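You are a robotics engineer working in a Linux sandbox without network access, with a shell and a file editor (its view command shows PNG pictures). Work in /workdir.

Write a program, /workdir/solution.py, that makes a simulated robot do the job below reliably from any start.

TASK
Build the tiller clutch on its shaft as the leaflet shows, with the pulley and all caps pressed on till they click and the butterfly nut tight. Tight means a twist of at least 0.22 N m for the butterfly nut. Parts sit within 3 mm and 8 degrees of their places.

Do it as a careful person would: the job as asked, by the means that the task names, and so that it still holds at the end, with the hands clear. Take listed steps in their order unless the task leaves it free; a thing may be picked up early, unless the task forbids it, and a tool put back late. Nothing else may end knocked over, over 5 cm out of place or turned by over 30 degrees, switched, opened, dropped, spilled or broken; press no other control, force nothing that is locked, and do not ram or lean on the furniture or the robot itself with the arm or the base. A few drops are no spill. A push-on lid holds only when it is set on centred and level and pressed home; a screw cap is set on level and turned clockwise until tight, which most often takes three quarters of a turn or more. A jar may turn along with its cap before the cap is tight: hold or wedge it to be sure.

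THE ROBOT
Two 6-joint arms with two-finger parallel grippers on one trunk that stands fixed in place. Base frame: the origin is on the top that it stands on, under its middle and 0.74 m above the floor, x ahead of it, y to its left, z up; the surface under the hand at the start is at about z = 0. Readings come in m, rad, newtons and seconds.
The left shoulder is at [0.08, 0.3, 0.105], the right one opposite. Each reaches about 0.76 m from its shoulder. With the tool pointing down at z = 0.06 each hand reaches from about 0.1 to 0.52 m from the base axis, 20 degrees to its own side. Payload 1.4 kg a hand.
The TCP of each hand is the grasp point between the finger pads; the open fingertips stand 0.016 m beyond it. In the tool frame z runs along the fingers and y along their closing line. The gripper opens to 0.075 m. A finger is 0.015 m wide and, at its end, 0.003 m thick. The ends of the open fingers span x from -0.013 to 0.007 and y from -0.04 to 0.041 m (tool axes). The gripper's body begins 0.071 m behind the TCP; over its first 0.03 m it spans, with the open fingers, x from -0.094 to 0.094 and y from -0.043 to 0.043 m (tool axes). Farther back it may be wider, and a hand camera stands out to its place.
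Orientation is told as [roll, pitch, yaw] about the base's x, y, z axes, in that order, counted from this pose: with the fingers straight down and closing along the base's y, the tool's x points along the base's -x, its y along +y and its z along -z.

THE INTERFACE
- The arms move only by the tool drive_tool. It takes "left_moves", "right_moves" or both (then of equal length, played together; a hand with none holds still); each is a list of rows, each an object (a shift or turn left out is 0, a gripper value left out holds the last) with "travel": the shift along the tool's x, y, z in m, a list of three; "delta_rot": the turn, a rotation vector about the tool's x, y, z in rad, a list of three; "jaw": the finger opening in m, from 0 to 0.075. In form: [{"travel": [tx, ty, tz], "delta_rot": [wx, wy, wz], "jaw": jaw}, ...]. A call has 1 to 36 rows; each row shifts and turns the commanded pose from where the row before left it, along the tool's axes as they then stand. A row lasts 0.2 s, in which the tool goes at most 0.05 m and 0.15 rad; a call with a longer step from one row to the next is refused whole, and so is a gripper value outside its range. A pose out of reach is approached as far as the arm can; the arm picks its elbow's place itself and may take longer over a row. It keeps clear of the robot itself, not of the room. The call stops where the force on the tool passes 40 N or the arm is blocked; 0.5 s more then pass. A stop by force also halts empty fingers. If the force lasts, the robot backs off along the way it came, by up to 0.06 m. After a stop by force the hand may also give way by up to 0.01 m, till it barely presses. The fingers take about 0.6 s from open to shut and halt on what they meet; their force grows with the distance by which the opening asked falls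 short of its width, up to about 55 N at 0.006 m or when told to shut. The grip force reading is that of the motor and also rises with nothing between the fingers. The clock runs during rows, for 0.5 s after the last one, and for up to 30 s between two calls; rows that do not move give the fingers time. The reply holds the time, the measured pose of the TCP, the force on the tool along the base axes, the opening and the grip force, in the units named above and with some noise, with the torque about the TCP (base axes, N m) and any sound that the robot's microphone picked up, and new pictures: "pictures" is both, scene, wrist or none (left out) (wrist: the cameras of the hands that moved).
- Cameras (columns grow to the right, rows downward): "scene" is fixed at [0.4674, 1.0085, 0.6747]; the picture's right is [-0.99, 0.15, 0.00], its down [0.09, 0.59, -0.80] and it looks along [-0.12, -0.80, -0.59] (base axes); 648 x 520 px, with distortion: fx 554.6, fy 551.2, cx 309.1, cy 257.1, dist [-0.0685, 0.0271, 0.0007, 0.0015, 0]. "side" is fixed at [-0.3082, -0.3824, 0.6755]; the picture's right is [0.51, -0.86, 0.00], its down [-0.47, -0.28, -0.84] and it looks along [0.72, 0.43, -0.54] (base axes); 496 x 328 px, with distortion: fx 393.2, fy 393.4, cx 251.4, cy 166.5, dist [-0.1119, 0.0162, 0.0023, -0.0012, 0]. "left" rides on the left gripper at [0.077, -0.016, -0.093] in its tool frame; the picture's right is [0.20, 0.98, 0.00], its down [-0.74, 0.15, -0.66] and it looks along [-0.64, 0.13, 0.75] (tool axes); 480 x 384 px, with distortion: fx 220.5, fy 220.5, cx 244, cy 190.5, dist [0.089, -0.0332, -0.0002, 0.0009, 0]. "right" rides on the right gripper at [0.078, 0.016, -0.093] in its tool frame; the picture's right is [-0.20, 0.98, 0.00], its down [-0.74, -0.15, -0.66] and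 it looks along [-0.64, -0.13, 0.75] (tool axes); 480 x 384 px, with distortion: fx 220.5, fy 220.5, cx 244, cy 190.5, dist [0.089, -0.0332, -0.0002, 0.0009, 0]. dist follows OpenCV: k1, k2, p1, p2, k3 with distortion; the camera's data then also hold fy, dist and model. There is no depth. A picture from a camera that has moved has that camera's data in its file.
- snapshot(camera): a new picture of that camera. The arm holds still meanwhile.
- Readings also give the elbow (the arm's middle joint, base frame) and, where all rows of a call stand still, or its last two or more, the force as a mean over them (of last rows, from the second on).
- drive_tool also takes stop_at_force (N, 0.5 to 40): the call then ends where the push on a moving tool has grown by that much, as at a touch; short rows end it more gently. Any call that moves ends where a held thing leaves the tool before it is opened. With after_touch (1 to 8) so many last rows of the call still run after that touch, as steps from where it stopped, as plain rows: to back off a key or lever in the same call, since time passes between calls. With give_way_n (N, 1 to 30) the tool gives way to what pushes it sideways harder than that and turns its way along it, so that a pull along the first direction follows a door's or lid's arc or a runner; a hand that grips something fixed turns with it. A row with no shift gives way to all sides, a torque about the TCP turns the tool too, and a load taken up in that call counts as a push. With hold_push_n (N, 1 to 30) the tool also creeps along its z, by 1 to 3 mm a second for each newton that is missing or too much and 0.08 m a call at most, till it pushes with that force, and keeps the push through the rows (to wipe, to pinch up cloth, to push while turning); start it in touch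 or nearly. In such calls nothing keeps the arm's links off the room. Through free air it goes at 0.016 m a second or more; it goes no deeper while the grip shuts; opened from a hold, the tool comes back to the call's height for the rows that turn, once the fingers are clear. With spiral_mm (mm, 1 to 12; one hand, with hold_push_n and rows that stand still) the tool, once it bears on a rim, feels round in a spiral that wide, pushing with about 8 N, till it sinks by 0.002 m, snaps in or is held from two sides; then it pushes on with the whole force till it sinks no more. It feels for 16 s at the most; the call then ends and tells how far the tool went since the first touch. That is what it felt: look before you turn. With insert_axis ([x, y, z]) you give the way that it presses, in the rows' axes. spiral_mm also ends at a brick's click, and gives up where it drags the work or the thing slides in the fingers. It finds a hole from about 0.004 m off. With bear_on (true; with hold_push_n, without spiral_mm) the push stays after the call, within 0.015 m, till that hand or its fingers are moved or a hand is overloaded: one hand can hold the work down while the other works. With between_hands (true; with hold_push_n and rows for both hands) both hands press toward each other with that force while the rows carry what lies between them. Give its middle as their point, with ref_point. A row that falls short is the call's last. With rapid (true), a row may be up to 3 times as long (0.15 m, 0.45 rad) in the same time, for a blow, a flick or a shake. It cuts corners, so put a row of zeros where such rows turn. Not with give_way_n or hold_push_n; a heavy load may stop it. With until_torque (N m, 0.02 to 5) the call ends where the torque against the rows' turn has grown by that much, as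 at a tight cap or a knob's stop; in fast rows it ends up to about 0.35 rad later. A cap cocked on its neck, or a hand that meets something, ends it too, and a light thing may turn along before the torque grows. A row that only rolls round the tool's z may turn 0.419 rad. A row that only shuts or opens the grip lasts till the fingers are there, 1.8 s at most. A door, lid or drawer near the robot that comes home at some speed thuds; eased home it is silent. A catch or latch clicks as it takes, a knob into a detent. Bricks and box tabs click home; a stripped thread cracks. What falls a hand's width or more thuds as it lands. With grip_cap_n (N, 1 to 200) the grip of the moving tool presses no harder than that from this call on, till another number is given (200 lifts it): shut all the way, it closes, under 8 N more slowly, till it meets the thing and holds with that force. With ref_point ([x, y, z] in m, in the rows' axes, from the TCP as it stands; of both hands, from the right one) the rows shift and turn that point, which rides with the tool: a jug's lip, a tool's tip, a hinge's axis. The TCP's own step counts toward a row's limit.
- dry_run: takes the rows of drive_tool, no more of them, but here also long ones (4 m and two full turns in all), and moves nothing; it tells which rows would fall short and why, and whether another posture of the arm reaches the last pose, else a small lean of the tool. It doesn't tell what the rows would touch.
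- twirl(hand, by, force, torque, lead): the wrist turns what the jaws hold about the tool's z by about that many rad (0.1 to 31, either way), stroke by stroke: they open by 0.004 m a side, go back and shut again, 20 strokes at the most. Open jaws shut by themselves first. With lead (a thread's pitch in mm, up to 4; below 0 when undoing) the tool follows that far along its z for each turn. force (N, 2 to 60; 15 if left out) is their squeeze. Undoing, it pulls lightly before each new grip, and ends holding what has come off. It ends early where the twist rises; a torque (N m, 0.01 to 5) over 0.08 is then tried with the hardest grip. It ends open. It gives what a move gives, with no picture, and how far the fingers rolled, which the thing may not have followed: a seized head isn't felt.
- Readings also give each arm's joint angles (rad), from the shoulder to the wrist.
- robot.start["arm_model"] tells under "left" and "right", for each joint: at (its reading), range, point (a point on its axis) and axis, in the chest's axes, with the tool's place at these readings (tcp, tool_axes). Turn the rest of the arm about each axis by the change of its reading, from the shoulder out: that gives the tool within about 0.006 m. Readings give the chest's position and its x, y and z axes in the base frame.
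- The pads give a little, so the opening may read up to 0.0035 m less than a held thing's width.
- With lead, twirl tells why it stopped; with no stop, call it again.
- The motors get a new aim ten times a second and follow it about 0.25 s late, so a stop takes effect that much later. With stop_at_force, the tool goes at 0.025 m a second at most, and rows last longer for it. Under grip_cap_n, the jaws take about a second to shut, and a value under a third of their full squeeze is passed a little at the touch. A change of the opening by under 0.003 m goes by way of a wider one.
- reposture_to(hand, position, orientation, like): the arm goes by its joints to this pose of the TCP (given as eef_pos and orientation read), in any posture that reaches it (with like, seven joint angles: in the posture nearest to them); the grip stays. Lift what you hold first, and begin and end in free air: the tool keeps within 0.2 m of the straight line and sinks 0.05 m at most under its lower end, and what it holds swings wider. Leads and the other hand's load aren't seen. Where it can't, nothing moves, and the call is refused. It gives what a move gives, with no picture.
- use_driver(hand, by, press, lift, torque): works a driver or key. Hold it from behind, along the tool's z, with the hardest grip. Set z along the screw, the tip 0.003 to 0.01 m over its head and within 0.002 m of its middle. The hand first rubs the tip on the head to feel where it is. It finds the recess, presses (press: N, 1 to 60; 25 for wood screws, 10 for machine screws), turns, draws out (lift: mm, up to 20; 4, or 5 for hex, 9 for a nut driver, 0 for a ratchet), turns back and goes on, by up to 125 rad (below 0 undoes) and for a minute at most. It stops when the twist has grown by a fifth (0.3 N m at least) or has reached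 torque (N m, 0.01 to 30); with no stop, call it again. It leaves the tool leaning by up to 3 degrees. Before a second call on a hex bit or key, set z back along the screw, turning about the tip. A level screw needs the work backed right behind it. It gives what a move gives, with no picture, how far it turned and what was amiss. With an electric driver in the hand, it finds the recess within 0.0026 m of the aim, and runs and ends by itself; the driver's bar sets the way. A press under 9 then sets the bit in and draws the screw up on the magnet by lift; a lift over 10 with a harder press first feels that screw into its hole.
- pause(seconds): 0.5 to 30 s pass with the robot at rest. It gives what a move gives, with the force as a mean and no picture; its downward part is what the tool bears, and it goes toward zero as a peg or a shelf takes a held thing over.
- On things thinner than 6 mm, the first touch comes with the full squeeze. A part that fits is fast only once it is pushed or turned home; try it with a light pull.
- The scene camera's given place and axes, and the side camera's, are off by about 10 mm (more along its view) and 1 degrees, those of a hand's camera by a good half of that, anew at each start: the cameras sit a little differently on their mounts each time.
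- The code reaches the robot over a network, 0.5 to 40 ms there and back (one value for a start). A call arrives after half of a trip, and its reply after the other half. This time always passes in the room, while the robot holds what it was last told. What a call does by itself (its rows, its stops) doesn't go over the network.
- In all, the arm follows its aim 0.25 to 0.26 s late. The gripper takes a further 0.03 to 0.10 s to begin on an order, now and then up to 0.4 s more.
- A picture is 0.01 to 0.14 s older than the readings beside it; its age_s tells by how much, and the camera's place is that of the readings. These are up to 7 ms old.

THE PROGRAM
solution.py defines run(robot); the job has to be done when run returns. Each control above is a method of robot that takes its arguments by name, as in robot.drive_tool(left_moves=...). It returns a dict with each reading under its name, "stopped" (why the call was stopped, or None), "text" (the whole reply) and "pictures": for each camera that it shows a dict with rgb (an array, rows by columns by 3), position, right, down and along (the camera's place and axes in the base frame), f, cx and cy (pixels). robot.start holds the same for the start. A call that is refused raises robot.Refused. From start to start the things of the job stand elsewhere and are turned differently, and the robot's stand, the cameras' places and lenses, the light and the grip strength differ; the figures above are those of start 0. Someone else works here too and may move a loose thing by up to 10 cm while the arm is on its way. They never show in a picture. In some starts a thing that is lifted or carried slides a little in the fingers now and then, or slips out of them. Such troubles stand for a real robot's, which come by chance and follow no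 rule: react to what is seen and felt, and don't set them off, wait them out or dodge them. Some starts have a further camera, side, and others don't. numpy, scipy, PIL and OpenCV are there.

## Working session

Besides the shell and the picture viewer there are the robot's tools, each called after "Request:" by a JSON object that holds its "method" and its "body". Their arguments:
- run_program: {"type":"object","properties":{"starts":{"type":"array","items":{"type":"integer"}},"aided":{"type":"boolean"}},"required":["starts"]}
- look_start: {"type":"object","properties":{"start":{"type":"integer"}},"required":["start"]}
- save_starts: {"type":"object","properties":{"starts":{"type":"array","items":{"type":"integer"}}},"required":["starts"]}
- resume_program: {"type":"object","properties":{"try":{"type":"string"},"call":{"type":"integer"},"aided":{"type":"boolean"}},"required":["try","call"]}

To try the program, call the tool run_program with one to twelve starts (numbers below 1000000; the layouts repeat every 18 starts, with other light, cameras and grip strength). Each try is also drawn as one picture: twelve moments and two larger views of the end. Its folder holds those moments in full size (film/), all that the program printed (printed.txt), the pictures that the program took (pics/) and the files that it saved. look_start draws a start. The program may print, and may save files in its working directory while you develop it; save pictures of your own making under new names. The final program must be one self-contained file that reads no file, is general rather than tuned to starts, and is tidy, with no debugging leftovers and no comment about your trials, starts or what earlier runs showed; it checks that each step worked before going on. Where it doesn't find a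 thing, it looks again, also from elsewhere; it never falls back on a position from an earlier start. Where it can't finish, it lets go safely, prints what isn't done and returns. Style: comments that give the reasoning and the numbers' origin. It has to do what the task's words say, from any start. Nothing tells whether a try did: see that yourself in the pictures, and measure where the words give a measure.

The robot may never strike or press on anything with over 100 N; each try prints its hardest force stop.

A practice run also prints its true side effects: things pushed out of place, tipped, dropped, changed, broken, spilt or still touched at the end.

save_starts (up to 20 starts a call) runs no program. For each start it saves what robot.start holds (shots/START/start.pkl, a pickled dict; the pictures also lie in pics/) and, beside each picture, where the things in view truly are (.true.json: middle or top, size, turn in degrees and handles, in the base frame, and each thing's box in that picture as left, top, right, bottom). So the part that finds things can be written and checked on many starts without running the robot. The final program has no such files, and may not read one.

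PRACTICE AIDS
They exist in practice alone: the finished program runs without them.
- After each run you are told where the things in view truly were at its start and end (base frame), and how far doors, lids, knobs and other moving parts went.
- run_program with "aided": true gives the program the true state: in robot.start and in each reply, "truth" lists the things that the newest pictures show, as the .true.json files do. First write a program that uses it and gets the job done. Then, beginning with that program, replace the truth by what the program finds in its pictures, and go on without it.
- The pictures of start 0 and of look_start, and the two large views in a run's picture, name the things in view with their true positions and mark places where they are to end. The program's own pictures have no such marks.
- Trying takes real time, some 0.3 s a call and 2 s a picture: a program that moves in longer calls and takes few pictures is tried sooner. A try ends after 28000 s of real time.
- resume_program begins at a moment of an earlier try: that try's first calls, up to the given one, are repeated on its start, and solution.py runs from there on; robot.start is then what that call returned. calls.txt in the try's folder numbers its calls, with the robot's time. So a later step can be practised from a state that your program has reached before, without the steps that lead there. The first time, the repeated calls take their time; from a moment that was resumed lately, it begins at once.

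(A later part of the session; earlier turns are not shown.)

```bash
cd /workdir && ls && wc -l src/*.py && grep -n "PULLEY_ON_EDGE\|PULLEY_UPSIDE" src/*.py
```

```text
dev
keep
pics
runs
shots
solution.py
src
start0
view
    11 src/00_head.py
     2 src/05_debug.py
   166 src/10_frames.py
    93 src/20_shapes.py
   135 src/25_parts.py
   154 src/27_kinds.py
    28 src/28_steps.py
   131 src/30_views.py
   310 src/40_arm.py
    80 src/50_finding.py
   131 src/55_spotting.py
   180 src/60_room.py
   307 src/70_bench.py
   104 src/80_planning.py
   241 src/85_handling.py
    69 src/86_far.py
    83 src/87_nut.py
    65 src/90_run.py
  2290 total
src/27_kinds.py:104:PULLEY_ON_EDGE = Fallen(PULLEY, 90, 28.2, 0.75, [Hold(56, 18, EITHER_WAY), Hold(18, 35, CROSSWISE)], tip=70, shape=pulley_from_side)
src/27_kinds.py:106:PULLEY_UPSIDE_DOWN = Fallen(PULLEY_ON_EDGE, 90, 9, PULLEY.par, [Hold(56, 1, EITHER_WAY)], ROUND, tip=84)
src/27_kinds.py:107:PULLEY_UPSIDE_DOWN.shape, PULLEY_UPSIDE_DOWN.posts = PULLEY.shape, PULLEY.posts
src/27_kinds.py:118:    PULLEY_ON_EDGE,
src/27_kinds.py:119:    PULLEY_UPSIDE_DOWN,
src/85_handling.py:204:                thing.kind = PULLEY_UPSIDE_DOWN
```

```bash
cd /workdir && cat src/00_head.py src/05_debug.py src/10_frames.py src/20_shapes.py src/25_parts.py
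```

```text
"""Builds the tiller clutch on its shaft."""

from collections import namedtuple
from copy import copy
from functools import partial

import cv2
import numpy as np
from scipy.sparse.csgraph import dijkstra
from scipy.spatial import cKDTree
from scipy.spatial.transform import Rotation
def note(*args):  #D
    pass  #D
# --------------------------------------------------------------------------------------------
# Frames. A pose is a 4 x 4 matrix; every helper also takes whole stacks of them.
# --------------------------------------------------------------------------------------------

MM = 0.001
DEG = np.pi / 180
X, Y, Z = 0, 1, 2


def shift(x=0.0, y=0.0, z=0.0):
    place = np.stack(np.broadcast_arrays(x, y, z), -1)
    pose = np.tile(np.eye(4), place.shape[:-1] + (1, 1))
    pose[..., :3, 3] = place
    return pose


def turn(axis, angle):
    i, j = (axis + 1) % 3, (axis + 2) % 3
    pose = np.tile(np.eye(4), np.shape(angle) + (1, 1))
    pose[..., i, i] = pose[..., j, j] = np.cos(angle)
    pose[..., j, i] = np.sin(angle)
    pose[..., i, j] = -pose[..., j, i]
    return pose


def inverse(pose):
    back = np.zeros_like(pose)
    back[..., :3, :3] = np.swapaxes(pose[..., :3, :3], -1, -2)
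    back[..., :3, 3:] = -back[..., :3, :3] @ pose[..., :3, 3:]
    back[..., 3, 3] = 1
    return back


def motion(six):
    """The pose for six numbers: a shift and a rotation vector."""
    six = np.array(six, float)
    pose = shift(six[..., 0], six[..., 1], six[..., 2])
    spin = Rotation.from_rotvec(six[..., 3:].reshape(-1, 3))
    pose[..., :3, :3] = spin.as_matrix().reshape(six.shape[:-1] + (3, 3))
    return pose


def between(first, second):
    """The shift and rotation vector that lead from one pose to another, in the first one's axes."""
    pose = inverse(first) @ second
    spin = Rotation.from_matrix(pose[..., :3, :3].reshape(-1, 3, 3)).as_rotvec()
    return np.concatenate([pose[..., :3, 3], spin.reshape(pose.shape[:-2] + (3,))], -1)


def carry(pose, points):
    """Points given in a pose's frame, told in the frame that the pose is given in."""
    return np.asarray(points) @ np.swapaxes(pose[..., :3, :3], -1, -2) + pose[..., None, :3, 3]


def flat(x, y, yaw=0.0, z=0.0):
    return shift(x, y, z) @ turn(Z, yaw)


def yaw_of(pose):
    return np.arctan2(pose[..., 1, 0], pose[..., 0, 0])


def lean_of(pose):
    return np.arccos(np.clip(pose[..., 2, 2], -1, 1))


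def length(vectors):
    return np.sqrt(np.square(vectors).sum(-1))


def unit(vectors):
    return vectors / np.maximum(length(vectors), 1e-12)[..., None]


def apart(first, second):
    """The distance between two poses as seen from above."""
    return length(first[..., :2, 3] - second[..., :2, 3])


def combinations(*choices):
    """Every way to take one value from each list, as one array for each list."""
    return [values.ravel() for values in np.meshgrid(*choices, indexing="ij")]


def spread(shifts, turns, frame=np.eye(4)):
    """The covariance of a pose that is unsure by so much along and about the axes of frame."""
    step = 1e-5
    moves = between(np.eye(4), frame @ motion(step * np.eye(6)) @ inverse(frame)) / step
    sigma = np.r_[np.broadcast_to(shifts, 3), np.broadcast_to(turns, 3)]
    return (moves.T * sigma**2) @ moves


# --------------------------------------------------------------------------------------------
# The arm as its motors tell it. Lengths and ranges are those of robot.start["arm_model"].
# --------------------------------------------------------------------------------------------

SHOULDER = 0.02
UPPER_ARM = 0.264
FOREARM = (-0.06, 0.245)
WRIST = 0.074
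WRIST_TO_TOOL = shift(0.044, 0, 0.1664)
LOWEST = np.array([-2.58, -1.536, 0.035, -1.536, -1.536, -2.06])
HIGHEST = np.array([2.58, 2.06, 3.05, 1.536, 1.536, 2.06])
STRAIGHT_ELBOW = -np.arctan2(*FOREARM)
DOWNWARD = turn(Y, np.pi)


def links(q):
    """The frames of upper arm, forearm, wrist, hand and tool, in the frame of the arm's foot."""
    upper = turn(Z, q[..., 0]) @ shift(SHOULDER) @ turn(Y, q[..., 1])
    fore = upper @ shift(z=UPPER_ARM) @ turn(Y, q[..., 2])
    wrist = fore @ shift(FOREARM[0], 0, FOREARM[1]) @ turn(Y, q[..., 3])
    hand = wrist @ shift(z=WRIST) @ turn(X, q[..., 4])
    return upper, fore, wrist, hand, hand @ turn(Z, q[..., 5]) @ WRIST_TO_TOOL


def posture(tool):
    """The elbow-up joint angles for a tool pose in the foot's frame; NaN where it is too far."""
    x, y, z = np.moveaxis((tool @ inverse(WRIST_TO_TOOL))[..., :3, 3], -1, 0)
    swing = np.arctan2(y, x)
    rest = turn(Z, -swing) @ tool
    pitch = np.arctan2(rest[..., 0, 2], rest[..., 2, 2]) % (2 * np.pi)
    out = np.hypot(x, y) - SHOULDER - WRIST * np.sin(pitch)
    up = z - WRIST * np.cos(pitch)
    fore = np.hypot(*FOREARM)
    cosine = (out**2 + up**2 - UPPER_ARM**2 - fore**2) / (2 * UPPER_ARM * fore)
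    bend = np.arccos(np.where(abs(cosine) <= 1, cosine, np.nan))
    shoulder = np.arctan2(out, up) - np.arctan2(fore * np.sin(bend), UPPER_ARM + fore * cosine)
    elbow = bend + STRAIGHT_ELBOW
    side = np.arcsin(np.clip(-rest[..., 1, 2], -1, 1))
    roll = np.arctan2(rest[..., 1, 0], rest[..., 1, 1])
    return np.stack([swing, shoulder, elbow, pitch - shoulder - elbow, side, roll], -1)


def leeway(q):
    """How far (rad) a posture is from a joint's end, or from having the wrist over the foot.

    There the swing is undefined, and the robot refuses the rows.
    """
    upper, fore, wrist = np.moveaxis(np.cumsum(q[..., 1:4], -1), -1, 0)
    out = UPPER_ARM * np.sin(upper) + np.hypot(*FOREARM) * np.sin(fore - STRAIGHT_ELBOW) + WRIST * np.sin(wrist)
    return np.nan_to_num(np.minimum(np.minimum(q - LOWEST, HIGHEST - q).min(-1), 3 * out - 0.05), nan=-1.0)


def weight_on_joints(q):
    """The torque of the arm's own weight at each joint, from rough link masses in kg."""
    frames = links(q)
    shoulder, elbow, wrist, hand = (frame[..., :3, 3] for frame in frames[:4])
    axes = [frames[0][..., :3, Y]] * 3 + [frames[3][..., :3, X]]
    masses = (
        (1.5, (shoulder + elbow) / 2, 1),
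        (1.0, (elbow + wrist) / 2, 2),
        (0.85, hand - 0.02 * axes[3], 3),
        (0.7, hand + 0.06 * frames[3][..., :3, Z], 4),
    )
    torque = np.zeros(q.shape)
    for mass, centre, bearers in masses:
        for joint in range(bearers):
            lever, axis = centre - frames[joint][..., :3, 3], axes[joint]
            torque[..., joint + 1] += 9.81 * mass * (lever[..., X] * axis[..., Y] - lever[..., Y] * axis[..., X])
    return torque


def hand_at(heading, pitch=0.0, side=0.0):
    """Fingers down with the camera behind the heading, then tipped ahead and to the side."""
    return turn(Z, heading) @ turn(X, side) @ turn(Y, -pitch) @ DOWNWARD
# --------------------------------------------------------------------------------------------
# Shapes. A shape is a function that tells which edges are seen from an eye, all in mm in the
# thing's own frame. An edge is a row: a point, the direction of the edge (the thing lies to
# its left as seen from the eye) and the kind of contrast to expect across it.
# --------------------------------------------------------------------------------------------

# MOUTH is the rim of the hole in a cap, which is darker inside.
ANY, WARMER, BRIGHTER, DARKER, MOUTH = range(5)


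def circle(radius, x=0.0, y=0.0):
    return arc(radius, 0, 360, 36, x, y)[:-1]


def arc(radius, first, last, pieces, x=0.0, y=0.0):
    angle = np.linspace(first, last, pieces + 1) * DEG
    return np.c_[x + radius * np.cos(angle), y + radius * np.sin(angle)]


def rectangle(half_x, half_y, x=0.0):
    return np.array([[1, 1], [-1, 1], [-1, -1], [1, -1]]) * [half_x, half_y] + [x, 0.0]


def strokes(starts, ends, kind, gap=1.5):
    """Edge points spread evenly over some straight lines, about gap apart."""
    starts, ends = np.reshape(starts, (-1, 3)), np.reshape(ends, (-1, 3))
    marks = np.r_[0, np.cumsum(length(ends - starts))]
    count = int(np.ceil(marks[-1] / gap))
    along = (np.arange(count) + 0.5) * marks[-1] / max(count, 1)
    line = np.searchsorted(marks, along) - 1
    way = unit(ends - starts)[line]
    return np.c_[starts[line] + way * (along - marks[line])[:, None], way, np.full(count, kind)]


def loop(outline, z, kind, gap=1.5):
    """All of a level, counter-clockwise outline."""
    corners = np.c_[outline, np.full(len(outline), z)]
    return strokes(corners, np.roll(corners, -1, 0), kind, gap)


def facing(eye, edges):
    """Which points of a loop lie on walls that are turned toward the eye."""
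    toward = eye - edges[:, :3]
    return toward[:, X] * edges[:, 4] - toward[:, Y] * edges[:, 3] > 0


def from_side(eye, edges):
    """A level loop as it runs for an eye that may be under it."""
    edges[eye[Z] < edges[:, Z], 3:6] *= -1
    return edges


def prism(eye, outline, low, high, kind, chamfer=0.0, gap=1.5):
    """The silhouette of an upright prism whose upper edge may be chamfered."""
    foot, head = loop(outline, low, kind, gap), loop(outline, high - chamfer, kind, gap)
    foot = foot[facing(eye, foot) == (eye[Z] > low)]
    head = head[facing(eye, head) != (eye[Z] > high)]
    # Where the chamfer is turned away from the eye, its upper edge is the one that shows.
    slope = np.c_[head[:, 4], -head[:, 3], np.ones(len(head))]
    hidden = ((eye - head[:, :3]) * slope).sum(1) < 0
    head[hidden, :3] += chamfer * slope[hidden] * [-1, -1, 1]
    corners = np.c_[outline, np.full(len(outline), low)]
    front = facing(eye, np.c_[corners, np.roll(corners, -1, 0) - corners])
    rising, falling = corners[~front & np.roll(front, 1)], corners[front & ~np.roll(front, 1)]
    up = [0, 0, high - chamfer - low]
    flanks = strokes(np.r_[rising, falling + up], np.r_[rising + up, falling], kind, gap)
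    return np.r_[from_side(eye, foot), from_side(eye, head), flanks]


def bore(eye, outline, low, high, kind=DARKER, gap=1.2):
    """The mouth of a hole at the end that the eye sees, unless it is seen nearly edge on."""
    if max(low - eye[Z], eye[Z] - high) < 0.2 * length(eye):
        return np.zeros((0, 7))
    return from_side(eye, loop(outline, high if eye[Z] > high else low, kind, gap))


def posts_in(frame, pose, posts):
    """Upright cylinders that stand in a pose's frame, told in another frame and a little wider."""
    posts = np.array(posts, float)
    x, y, low = (carry(inverse(frame) @ pose, posts[:, [0, 1, 3]] * MM) / MM).T
    return list(zip(x, y, posts[:, 2] + 1.5, low, low + posts[:, 4] - posts[:, 3]))


def unhidden(eye, edges, posts):
    """The edges that are not behind any upright cylinder (x, y, radius, low, high)."""
    posts, points = np.array(posts, float), edges[:, None, :3]
    ray = eye - points + 1e-9
    ends = np.clip([(posts[:, 3] + 0.3 - points[..., Z]) / ray[..., Z], (posts[:, 4] - 0.3 - points[..., Z]) / ray[..., Z]], 0, 1)
    to_axis = posts[:, :2] - points[..., :2]
    nearest = (to_axis * ray[..., :2]).sum(-1) / np.square(ray[..., :2]).sum(-1)
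    nearest = np.clip(nearest, ends.min(0), ends.max(0))
    inside = length(to_axis - nearest[..., None] * ray[..., :2]) < posts[:, 2] - 0.3
    return edges[~(inside & (ends[0] != ends[1])).any(1)]
# --------------------------------------------------------------------------------------------
# The clutch. All sizes are in mm, measured by fitting these shapes to close pictures.
# --------------------------------------------------------------------------------------------

# The base's frame lies on the table under the shaft, with the label toward -x.
ROTOR_TOP, COLLAR_TOP, SHANK_TOP, SHAFT_TOP = 44.6, 65.0, 96.6, 123.0
PIVOT_TOP, GUIDE_TOP, PIN_CIRCLE = 63.4, 54.7, 33.0
SHOE_ANGLES = (95, 215, 335)
# A shoe's frame lies at the centre of its arc; its holes are 35 degrees to either side.
PIVOT_HOLE, GUIDE_HOLE = arc(PIN_CIRCLE, -35, 35, 1)
PIVOT_PINS = arc(PIN_CIRCLE, 60, 300, 2)
GUIDE_PINS = arc(PIN_CIRCLE, 130, 370, 2)
SHAFT = [(0, 0, 9.8, ROTOR_TOP, COLLAR_TOP), (0, 0, 5.8, COLLAR_TOP, SHANK_TOP), (0, 0, 4.75, SHANK_TOP, SHAFT_TOP)]
PINS = [(x, y, 3.2, ROTOR_TOP, PIVOT_TOP) for x, y in PIVOT_PINS] + [(x, y, 2.25, ROTOR_TOP, GUIDE_TOP) for x, y in GUIDE_PINS]
BASE_POSTS = [(0, 0, 30, 10, 39.6), (0, 0, 42.3, 39.6, ROTOR_TOP)] + SHAFT + PINS
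SHOE_OUTLINE = np.r_[arc(41.1, -52, -30, 3), arc(43.9, -30, 48, 12), arc(41.1, 48, 52, 1), arc(23, 52, -52, 10)]


def base_shape(eye, posts=()):
    """The base with its rotor and shaft; posts stand for the things that hide some of it."""
    far = loop(rectangle(69.85, 75.03), 8.3, WARMER, 4)
    # The plate's near sides show two edges close together, and the fit needs to know of both.
    near = np.r_[loop(rectangle(69.26, 74.12), 0, DARKER, 7), loop(rectangle(68.6, 73.5), 7.5, BRIGHTER, 7)]
    outward = np.c_[near[:, 4], -near[:, 3], near[:, 5]]
    edges = [far[~facing(eye, far)], near[facing(eye - 0.2 * eye[Z] * outward, near)]]
    edges.append(loop(rectangle(6.3, 42.1, -60.9), 10.3, BRIGHTER, 2.8))
    edges.append(prism(eye, circle(42.3), 39.6, ROTOR_TOP, ANY, gap=3.5))
    for x, y, radius, low, high in SHAFT + PINS:
        post = prism(eye, circle(radius, x, y), low + 1, high, DARKER if high == GUIDE_TOP else ANY, 0.5, 2)
        edges.append(post[post[:, Z] > low + 1.1])
    return unhidden(eye, np.concatenate(edges), BASE_POSTS + list(posts))


def shoe_shape(eye):
    holes = [bore(eye, circle(radius, *at), 0, 13, gap=0.6) for radius, at in ((3.6, PIVOT_HOLE), (2.8, GUIDE_HOLE))]
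    core = [(x, y, 8.5, 0, 13) for x, y in arc(32, -37, 37, 8)]
    return unhidden(eye, np.concatenate([prism(eye, SHOE_OUTLINE, 0, 13, ANY), *holes]), core)


def pin_cap_shape(eye):
    return np.r_[prism(eye, circle(6.9), 0, 9.65, WARMER, 1.35, 1), bore(eye, circle(3.5), 0, np.inf, MOUTH)]


def thread_cap_shape(eye):
    return np.r_[prism(eye, circle(7.4), 0, 13.8, WARMER, 2.8, 1), bore(eye, circle(4.9), 0, np.inf, MOUTH, 1.5)]


def sleeve_shape(eye):
    rim = loop(circle(9.5), 27.4, BRIGHTER)
    return np.r_[prism(eye, circle(9.7), 0.8, 27.4, WARMER), rim[facing(eye, rim)], bore(eye, circle(6.3), 0.8, 27.4)]


def thrust_washer_shape(eye):
    return np.r_[prism(eye, circle(16.6), 0, 2.9, ANY), bore(eye, circle(6.5), 0, 2.9, ANY)]


def top_washer_shape(eye):
    rim = loop(circle(13.5), 2.9, ANY)
    return np.r_[prism(eye, circle(13.55), 0, 2.9, ANY, gap=4), rim, bore(eye, circle(5.6), 0, 2.9, ANY)]


def board_shape(eye):
    return prism(eye, rectangle(55, 28), 0, 10, WARMER, gap=3)


def pulley_shape(eye):
    edges = [loop(circle(28.2), 17.4, WARMER), prism(eye, circle(28.05), 0.8, 2, ANY, gap=4), bore(eye, circle(15.15), 0, 17.4)]
    return unhidden(eye, np.concatenate(edges), [(0, 0, 28, 15.3, 17.4), (0, 0, 19, 2.5, 15.3)])


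def pulley_from_side(eye):
    flanges = [(0, 0, 28.2, 0, 2.1), (0, 0, 28.2, 15.3, 17.4)]
    edges = [prism(eye, circle(radius), low, high, ANY) for _, _, radius, low, high in flanges] + [bore(eye, circle(15.15), 0, 17.4, ANY)]
    return unhidden(eye, np.concatenate(edges), flanges)


def drum_shape(eye):
    edges = [prism(eye, circle(48.5), 0, 27, ANY, 2.7, 2.5), loop(circle(15.1), 48.8, BRIGHTER, 2), bore(eye, circle(10.2), 0, 48.8)]
    return unhidden(eye, np.concatenate(edges), [(0, 0, 15.1, 27, 48.8)])


def nut_shape(eye):
    """The nut's sides mirror the table, so only its top ring and the ridges of its wings count."""
    ridge = np.array([[7.4, -2, 12.7], [10.3, -2, 20.9], [16.9, -2, 21.8], [16.9, 2, 21.8], [10.3, 2, 20.9], [7.4, 2, 12.7]])
    edges = [loop(circle(8.57), 12, WARMER, 1.2), bore(eye, circle(5.23), 0, 12.15, ANY)]
    for side in (1, -1):
        wing = strokes(ridge[:-1] * [side, side, 1], ridge[1:] * [side, side, 1], WARMER, 0.8)
        edges.append(wing[(wing[:, Z] > 19.5) | (side * eye[X] < 0.3 * eye[Z])])
    return unhidden(eye, np.concatenate(edges), [(x, 0, 2.5, 4, 17) for x in (-17, -13, 13, 17)])


def nut_from_side(eye):
    wing = np.array([[8.6, 0, 4], [16.5, 0, 8.3], [19.7, 0, 15.5], [16.9, 0, 21.8], [10.3, 0, 20.9], [7.4, 0, 12.7]])
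    edges = [prism(eye, circle(8.6), 0, 12, ANY), bore(eye, circle(5.23), 0, 12, ANY)]
    for side in (1, -1):
        corners = (wing * [side, 1, 1])[:: -1 if side * eye[Y] > 0 else 1] + [0, 1.5 * np.sign(eye[Y]), 0]
        edges.append(strokes(corners[:-1], corners[1:], WARMER, 1))
    return unhidden(eye, np.concatenate(edges), [(0, 0, 8.6, 0, 12)])


# Of a finger, in mm in the tool's frame: x, the distance from its inner face, and z.
FINGER_EDGES = np.array([
    [[5.72, 3.04, 15.0], [5.75, 7.31, -8.9]],
    [[6.04, 7.52, -11.0], [5.82, 24.42, -50.8]],
    [[-42.87, 1.72, -24.9], [-7.04, -0.24, 15.0]],
    [[6.03, 0.2, 16.0], [6.03, 2.8, 16.0]],
])
# Its cross sections from the tip to the root: z, the x of its back, and its thickness.
FINGER_SECTIONS = np.array([[16, -6.3, 3], [-10, -29.5, 7.4], [-28, -46, 15], [-42, -66, 21], [-52, -94, 26]])
FINGER_FRONT = 5.8


def finger_shape(opening, eye):
    ends = FINGER_EDGES + [0, opening / MM / 2, 0]
    mirrored = ends * [1, -1, 1]
    return strokes(np.r_[ends[:, 1], mirrored[:, 0]], np.r_[ends[:, 0], mirrored[:, 1]], DARKER, 1.2)


def finger_corners(opening, z=FINGER_SECTIONS[:, 0]):
    """The corners of both fingers' cross sections at these z, in metres: finger, section, corner."""
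    back, thick = (np.interp(-np.asarray(z), -FINGER_SECTIONS[:, 0], FINGER_SECTIONS[:, i]) for i in (1, 2))
    half = opening / MM / 2
    corners = [np.broadcast_arrays(x, y, z) for x in (FINGER_FRONT, back) for y in (half, half + thick)]
    finger = np.transpose(corners, (2, 0, 1)) * MM
    return np.array([finger, finger * [1, -1, 1]])


# The leaflet's frame lies under its middle with y toward its back; the sheet leans that way.
SHEET = shift(0, -0.095, 0.003) @ turn(X, 62 * DEG)
SHEET_HEIGHT = 297


def leaflet_shape(eye):
    edges = loop(rectangle(210, SHEET_HEIGHT / 2) + [0, SHEET_HEIGHT / 2], 0, BRIGHTER, 7)
    return np.c_[carry(SHEET, edges[:, :3] * MM) / MM, edges[:, 3:6] @ SHEET[:3, :3].T, edges[:, 6]]
```

```bash
cd /workdir && cat src/27_kinds.py src/28_steps.py src/90_run.py
```

```text
ROUND = np.arange(0, 360, 10) * DEG
GREY, YELLOW, RED = range(3)
FINGERTIPS, FINGER_HEELS = shift(z=0.016), shift(-0.098, 0, -0.05)
WIDEST = 0.075


class Hold:
    """A way to hold a part: the width across the grip (mm) and the tool's poses in the part's frame.

    The fingertips go to x, y and z (mm), with the hand at one of the headings (degrees).
    """

    def __init__(self, width, z, headings=0, x=0, y=0):
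        # A tipped finger's corner dips and falls behind, so it is held that much higher and farther on.
        pitch = np.arange(-0.6, 0.96, 0.1)
        tipped = shift(5 * MM * np.sin(pitch), 0, FINGER_FRONT * MM * abs(np.sin(pitch))) @ hand_at(0, pitch)
        places = flat(x * MM, y * MM, np.multiply(headings, DEG), z * MM).reshape(-1, 1, 4, 4)
        # Fingertips that go lower than 2.5 mm may touch what the part lies on, and are meant to.
        self.sink = max(2.5 - z, 0) * MM
        self.width, self.grasps = width * MM, (places @ tipped @ inverse(FINGERTIPS)).reshape(-1, 4, 4)

    def opening(self, spare):
        return min(self.width + spare, WIDEST)


class Kind:
    """A kind of part, with sizes in mm in its own frame.

    par: the usual score of its shape in a clear picture. posts: cylinders (x, y, radius, low,
    high) that enclose it. holds: the first is the one to fit it with. alike: the turns that leave
    it the same. x: where its middle lies. weight: in N, where it is enough to bend the arm.
    """

    def __init__(self, name, shape, par, hue, posts, holds, alike=ROUND, x=0.0, weight=0.0):
        self.name, self.shape, self.par, self.hue, self.posts = name, shape, par, hue, posts
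        self.holds, self.alike, self.weight = holds, np.array(alike), weight
        self.middle = shift(x * MM, 0, max(post[-1] for post in posts) * MM / 2)
        self.upright, self.toward, self.turns, self.righted = self, self, 0, np.eye(4)

    def outline(self, eye):
        """Its shape against any background."""
        return self.shape(eye) * [1, 1, 1, 1, 1, 1, 0]


class Fallen(Kind):
    """A part that lies with its middle so high, tipped about y by an angle from the kind toward.

    spin: its turn about its own axis. tip: how far the hand tips it back; close over the table 75
    degrees is the most, and the part falls the rest of the way. turns: the quarter turns that it
    is from upright. righted: its frame in that of toward, once it is tipped back.
    """

    def __init__(self, toward, angle, height, par, holds, alike=(0,), tip=75, spin=0, shape=None):
        self.lay = shift(z=height * MM) @ turn(Y, angle * DEG) @ turn(Z, spin * DEG) @ inverse(toward.middle)
        self.untipped_shape = shape or toward.shape
        sine, cosine, posts = np.sin(angle * DEG), np.cos(angle * DEG), []
        for x, y, radius, low, high in toward.posts:
            x, y, z = carry(self.lay, np.array([[x, y, (low + high) / 2]]) * MM)[0] / MM
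            half = radius * sine + (high - low) / 2 * cosine
            posts.append((x, y, np.hypot(radius, (high - low) / 2 * sine), max(z - half, 0), z + half))
        super().__init__(toward.name, self.tipped_shape, par, toward.hue, posts, holds, alike, weight=toward.weight)
        self.middle = shift(z=height * MM)
        self.upright, self.toward, self.turns = toward.upright, toward, toward.turns + angle // 90
        rim = max(x + radius for x, _, radius, _, _ in toward.posts) * MM - toward.middle[X, 3]
        lift = 0.8 * rim * np.sin(max(angle - tip, 0) * DEG)
        self.righted = shift(z=lift) @ toward.middle @ turn(Z, -spin * DEG) @ turn(Y, -min(tip, angle) * DEG) @ inverse(self.middle)

    def tipped_shape(self, eye):
        edges = self.untipped_shape(carry(inverse(self.lay), eye[None] * MM)[0] / MM)
        return np.c_[carry(self.lay, edges[:, :3] * MM) / MM, edges[:, 3:6] @ self.lay[:3, :3].T, edges[:, 6]]


def across_shoe(angle, x):
    """The holds across the width of a shoe whose arc has its centre at x and its middle at this angle."""
    return Hold(22, 3, np.add.outer((angle - 90, angle + 90), range(-42, 43, 14)), *arc(33, angle - 42, angle + 42, 6, x).T)


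SHOE_POSTS = [(x, y, 11, 0, 13) for x, y in arc(33, -36, 36, 4)]
# Fingers across a shoe's width would foul the shaft, so it is fitted held from end to end.
SHOE_HOLDS = [Hold(64.8, 5, (0, 180), 25.3), across_shoe(0, 0)]
NUT_POSTS = [(0, 0, 9, 0, 12)] + [(x, 0, 3, 3, 22) for x in (-17, -12, 12, 17)]
NUT_HOLDS = [Hold(18, 3, (-18, 0, 18)), Hold(39.3, 7, 90)]
BOARD_POSTS = [(x, y, 16, 0, 10) for x in (-42, -21, 0, 21, 42) for y in (-15, 15)] + [(x, 0, 7, 0, 27) for x in (-28, 28)]
# The washers wait on the shoulders of the board's two pegs.
PEGS = shift(np.array([-28, 28]) * MM, 0, 21 * MM)

SHOE = Kind("shoe", shoe_shape, 0.73, GREY, SHOE_POSTS, SHOE_HOLDS, [0], 25.3, 0.9)
PIN_CAP = Kind("pin cap", pin_cap_shape, 0.86, YELLOW, [(0, 0, 7, 0, 10)], [Hold(14, 2.5)])
THRUST_WASHER = Kind("thrust washer", thrust_washer_shape, 0.68, YELLOW, [(0, 0, 17, 0, 3)], [Hold(33.5, -2.5)])
SLEEVE = Kind("bearing sleeve", sleeve_shape, 0.72, YELLOW, [(0, 0, 10, 0, 28)], [Hold(20, 13)])
DRUM = Kind("drum", drum_shape, 0.7, GREY, [(0, 0, 48.5, 0, 26), (0, 0, 15, 26, 50)], [Hold(30, 32)], weight=3.3)
PULLEY = Kind("pulley", pulley_shape, 0.72, GREY, [(0, 0, 28, 0, 18)], [Hold(56, 1)])
TOP_WASHER = Kind("top washer", top_washer_shape, 0.7, GREY, [(0, 0, 14, 0, 3)], [Hold(27, -2.5)])
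NUT = Kind("butterfly nut", nut_shape, 0.66, GREY, NUT_POSTS, NUT_HOLDS, [0, np.pi])
THREAD_CAP = Kind("thread cap", thread_cap_shape, 0.86, RED, [(0, 0, 7.5, 0, 14)], [Hold(15, 3.5)])
BOARD = Kind("peg board", board_shape, 0.75, YELLOW, BOARD_POSTS, [Hold(56, 2)], [0, np.pi])

STANDING = [SHOE, PIN_CAP, SLEEVE, DRUM, PULLEY, NUT, THREAD_CAP, BOARD]

EITHER_WAY, CROSSWISE, ANY_WAY = (0, 180), (-90, 90), range(0, 360, 30)
SHOE_ON_BACK = Fallen(SHOE, 90, 18.6, 0.62, [Hold(64.8, 10, EITHER_WAY), Hold(14, 5, CROSSWISE)], tip=60)
PIN_CAP_ON_SIDE = Fallen(PIN_CAP, 90, 6.9, 0.9, [Hold(14, 3, EITHER_WAY), Hold(16, 3, ANY_WAY)], tip=63)
THREAD_CAP_ON_SIDE = Fallen(THREAD_CAP, 90, 7.4, 0.9, [Hold(15, 3, EITHER_WAY), Hold(19, 3, ANY_WAY)], tip=69)
PULLEY_ON_EDGE = Fallen(PULLEY, 90, 28.2, 0.75, [Hold(56, 18, EITHER_WAY), Hold(18, 35, CROSSWISE)], tip=70, shape=pulley_from_side)
# The pulley only clicks one way up, yet looks the same either way.
PULLEY_UPSIDE_DOWN = Fallen(PULLEY_ON_EDGE, 90, 9, PULLEY.par, [Hold(56, 1, EITHER_WAY)], ROUND, tip=84)
PULLEY_UPSIDE_DOWN.shape, PULLEY_UPSIDE_DOWN.posts = PULLEY.shape, PULLEY.posts
FALLEN = [
    SHOE_ON_BACK,
    PIN_CAP_ON_SIDE,
    THREAD_CAP_ON_SIDE,
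    Fallen(SHOE_ON_BACK, 90, 6.5, 0.73, [Hold(64.8, 3, EITHER_WAY), across_shoe(180, 25.3)]),
    Fallen(PIN_CAP_ON_SIDE, 90, 4.7, 0.86, [Hold(14, 1.5, EITHER_WAY)], ROUND),
    Fallen(THREAD_CAP_ON_SIDE, 90, 6.8, 0.86, [Hold(15, 3, EITHER_WAY)], ROUND),
    Fallen(SLEEVE, 90, 9.8, 0.72, [Hold(20, 5, EITHER_WAY), Hold(32, 5, ANY_WAY)], [0, np.pi]),
    Fallen(THRUST_WASHER, 0, 1.5, 0.8, [Hold(33.5, -1)], ROUND),
    Fallen(TOP_WASHER, 0, 1.5, 0.75, [Hold(27, -1)], ROUND),
    PULLEY_ON_EDGE,
    PULLEY_UPSIDE_DOWN,
    # The nut rolls on its hub till one wing or the other meets the table.
    *(Fallen(NUT, 90, 8.6, 0.62, [Hold(38.5, -1, EITHER_WAY, 4), Hold(40, 1, ANY_WAY)], tip=69, spin=spin, shape=nut_from_side) for spin in (70, 110)),
]


def fallen_kinds(upright):
    return [kind for kind in FALLEN if kind.upright is upright]


class Thing:
    """A part: its pose in the room, and in the tool's frame (grip) while it is held.

    merit tells how good the best picture of it was.
    """

    def __init__(self, kind, pose, merit=0.0):
        self.kind, self.pose, self.merit = kind, pose, merit
        self.grip = None
        self.fitted, self.detours = False, 0

    @property
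    def middle(self):
        return self.pose @ self.kind.middle

    def move_to(self, pose):
        """Takes a new pose, of those that look alike the one nearest to the old."""
        poses = pose @ turn(Z, self.kind.alike)
        self.pose = poses[length(between(self.pose, poses)[:, 3:]).argmin()]

    def solids(self):
        return [cylinder(self.pose, *post) for post in self.kind.posts]

    def load(self):
        rims = [np.c_[circle(radius, x, y)[::3], np.full(12, low)] for x, y, radius, low, _ in self.kind.posts]
        return carry(self.grip, np.concatenate(rims) * MM)
class Step:
    """A step of the leaflet: the seats of its parts in the base's frame.

    In mm: their height, the top of the pin or shaft that they go onto, and how far a part stands
    proud of its seat before it is pressed or screwed.
    """

    def __init__(self, kind, height, top, proud=0.0, places=((0, 0),), yaws=0, clicks=False):
        self.kind, self.clicks = kind, clicks
        self.seats = flat(*np.transpose(places) * MM, np.multiply(yaws, DEG), height * MM)
        self.rise, self.proud = (top - height) * MM, proud * MM
        # A part that halts this high is on. What a loose one can catch on is 10 mm up or more.
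        self.slack = (proud + 2.5 if proud else 6.5) * MM


STEPS = [
    Step(SHOE, ROTOR_TOP, PIVOT_TOP, yaws=SHOE_ANGLES),
    Step(PIN_CAP, 58.2, PIVOT_TOP, 2.5, places=PIVOT_PINS, clicks=True),
    Step(THRUST_WASHER, COLLAR_TOP, SHAFT_TOP),
    Step(SLEEVE, 68, SHAFT_TOP),
    Step(DRUM, 45, SHAFT_TOP),
    Step(PULLEY, 71, SHAFT_TOP, 9.5, clicks=True),
    Step(TOP_WASHER, 96.3, SHAFT_TOP),
    Step(NUT, 99.3, SHAFT_TOP, 11.5),
    Step(THREAD_CAP, 114.5, SHAFT_TOP, 3.5, clicks=True),
]
# A part is brought in this far over the top of its pin, which allows for a slide in the fingers.
HOVER = 0.018
# --------------------------------------------------------------------------------------------
# The job.
# --------------------------------------------------------------------------------------------

ATTEMPTS = 24


def attempt(errand, failures):
    """Whether an errand went through without a setback."""
    try:
        errand.carry_out()
        return True
    except Setback as setback:
        print(f"Trying again, as {setback}.")
        failures.append(errand.arm)
        errand.recover()
        return False


def fit_part(bench, step):
    """Gets one part of a step onto its seat, with a fresh start after each setback or detour."""
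    failures = []
    for _ in range(ATTEMPTS):
        if len(failures) > 2:
            bench.dropped = step.kind
        bench.find(step.kind)
        bench.link.daring = min(4 * len(failures), 12)
        work, plan = Errand, choose_grasp(bench, step, failures)
        if not np.isfinite(plan.strain):
            work, plan = Sweep, choose_sweep(bench, plan.thing, failures)
        note("plan", step.kind.name, plan.arm.side, "F%d" % FALLEN.index(plan.thing.kind) if plan.thing.kind in FALLEN else "", round(plan.strain, 1), np.round(np.pi - lean_of(plan.grasp), 1).max(), plan.thing.pose[:2, 3].round(3))  #D
        if not np.isfinite(plan.strain):
            print(f"Looking again, as no hand gets at the {step.kind.name} where it seems to lie.")
            failures.append(None)
            bench.forget(plan.thing)
        else:
            attempt(work(bench, step, plan), failures)
        if plan.thing.fitted:
            return plan.thing
    raise Setback(f"the {step.kind.name} didn't go on in {ATTEMPTS} attempts")


def tighten(bench, nut, step):
    failures = []
    while not attempt(Tightening(bench, step, choose_stroke(bench, nut, failures)), failures):
        if len(failures) == 4:
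            raise Setback("the butterfly nut can't be got tight on its seat")


def run(robot):
    bench, undone = Bench(robot), list(STEPS)
    try:
        bench.get_bearings()
        bench.search({step.kind: len(step.seats) for step in STEPS}, 20)
        for step in STEPS:
            parts = [fit_part(bench, step) for _ in step.seats]
            if step.kind is NUT:
                tighten(bench, parts[0], step)
            undone.remove(step)
        popped = sum(step.clicks * len(step.seats) for step in STEPS) - bench.link.clicks
        print(f"Not done: {popped} of the pressed parts popped off again." if popped > 0 else "The clutch is built.")
    except Setback as setback:
        print(f"Stopping, as {setback}. Not done: {', '.join(step.kind.name for step in undone)}.")
    for arm in bench.arms:
        bench.make_way_for(arm)
```

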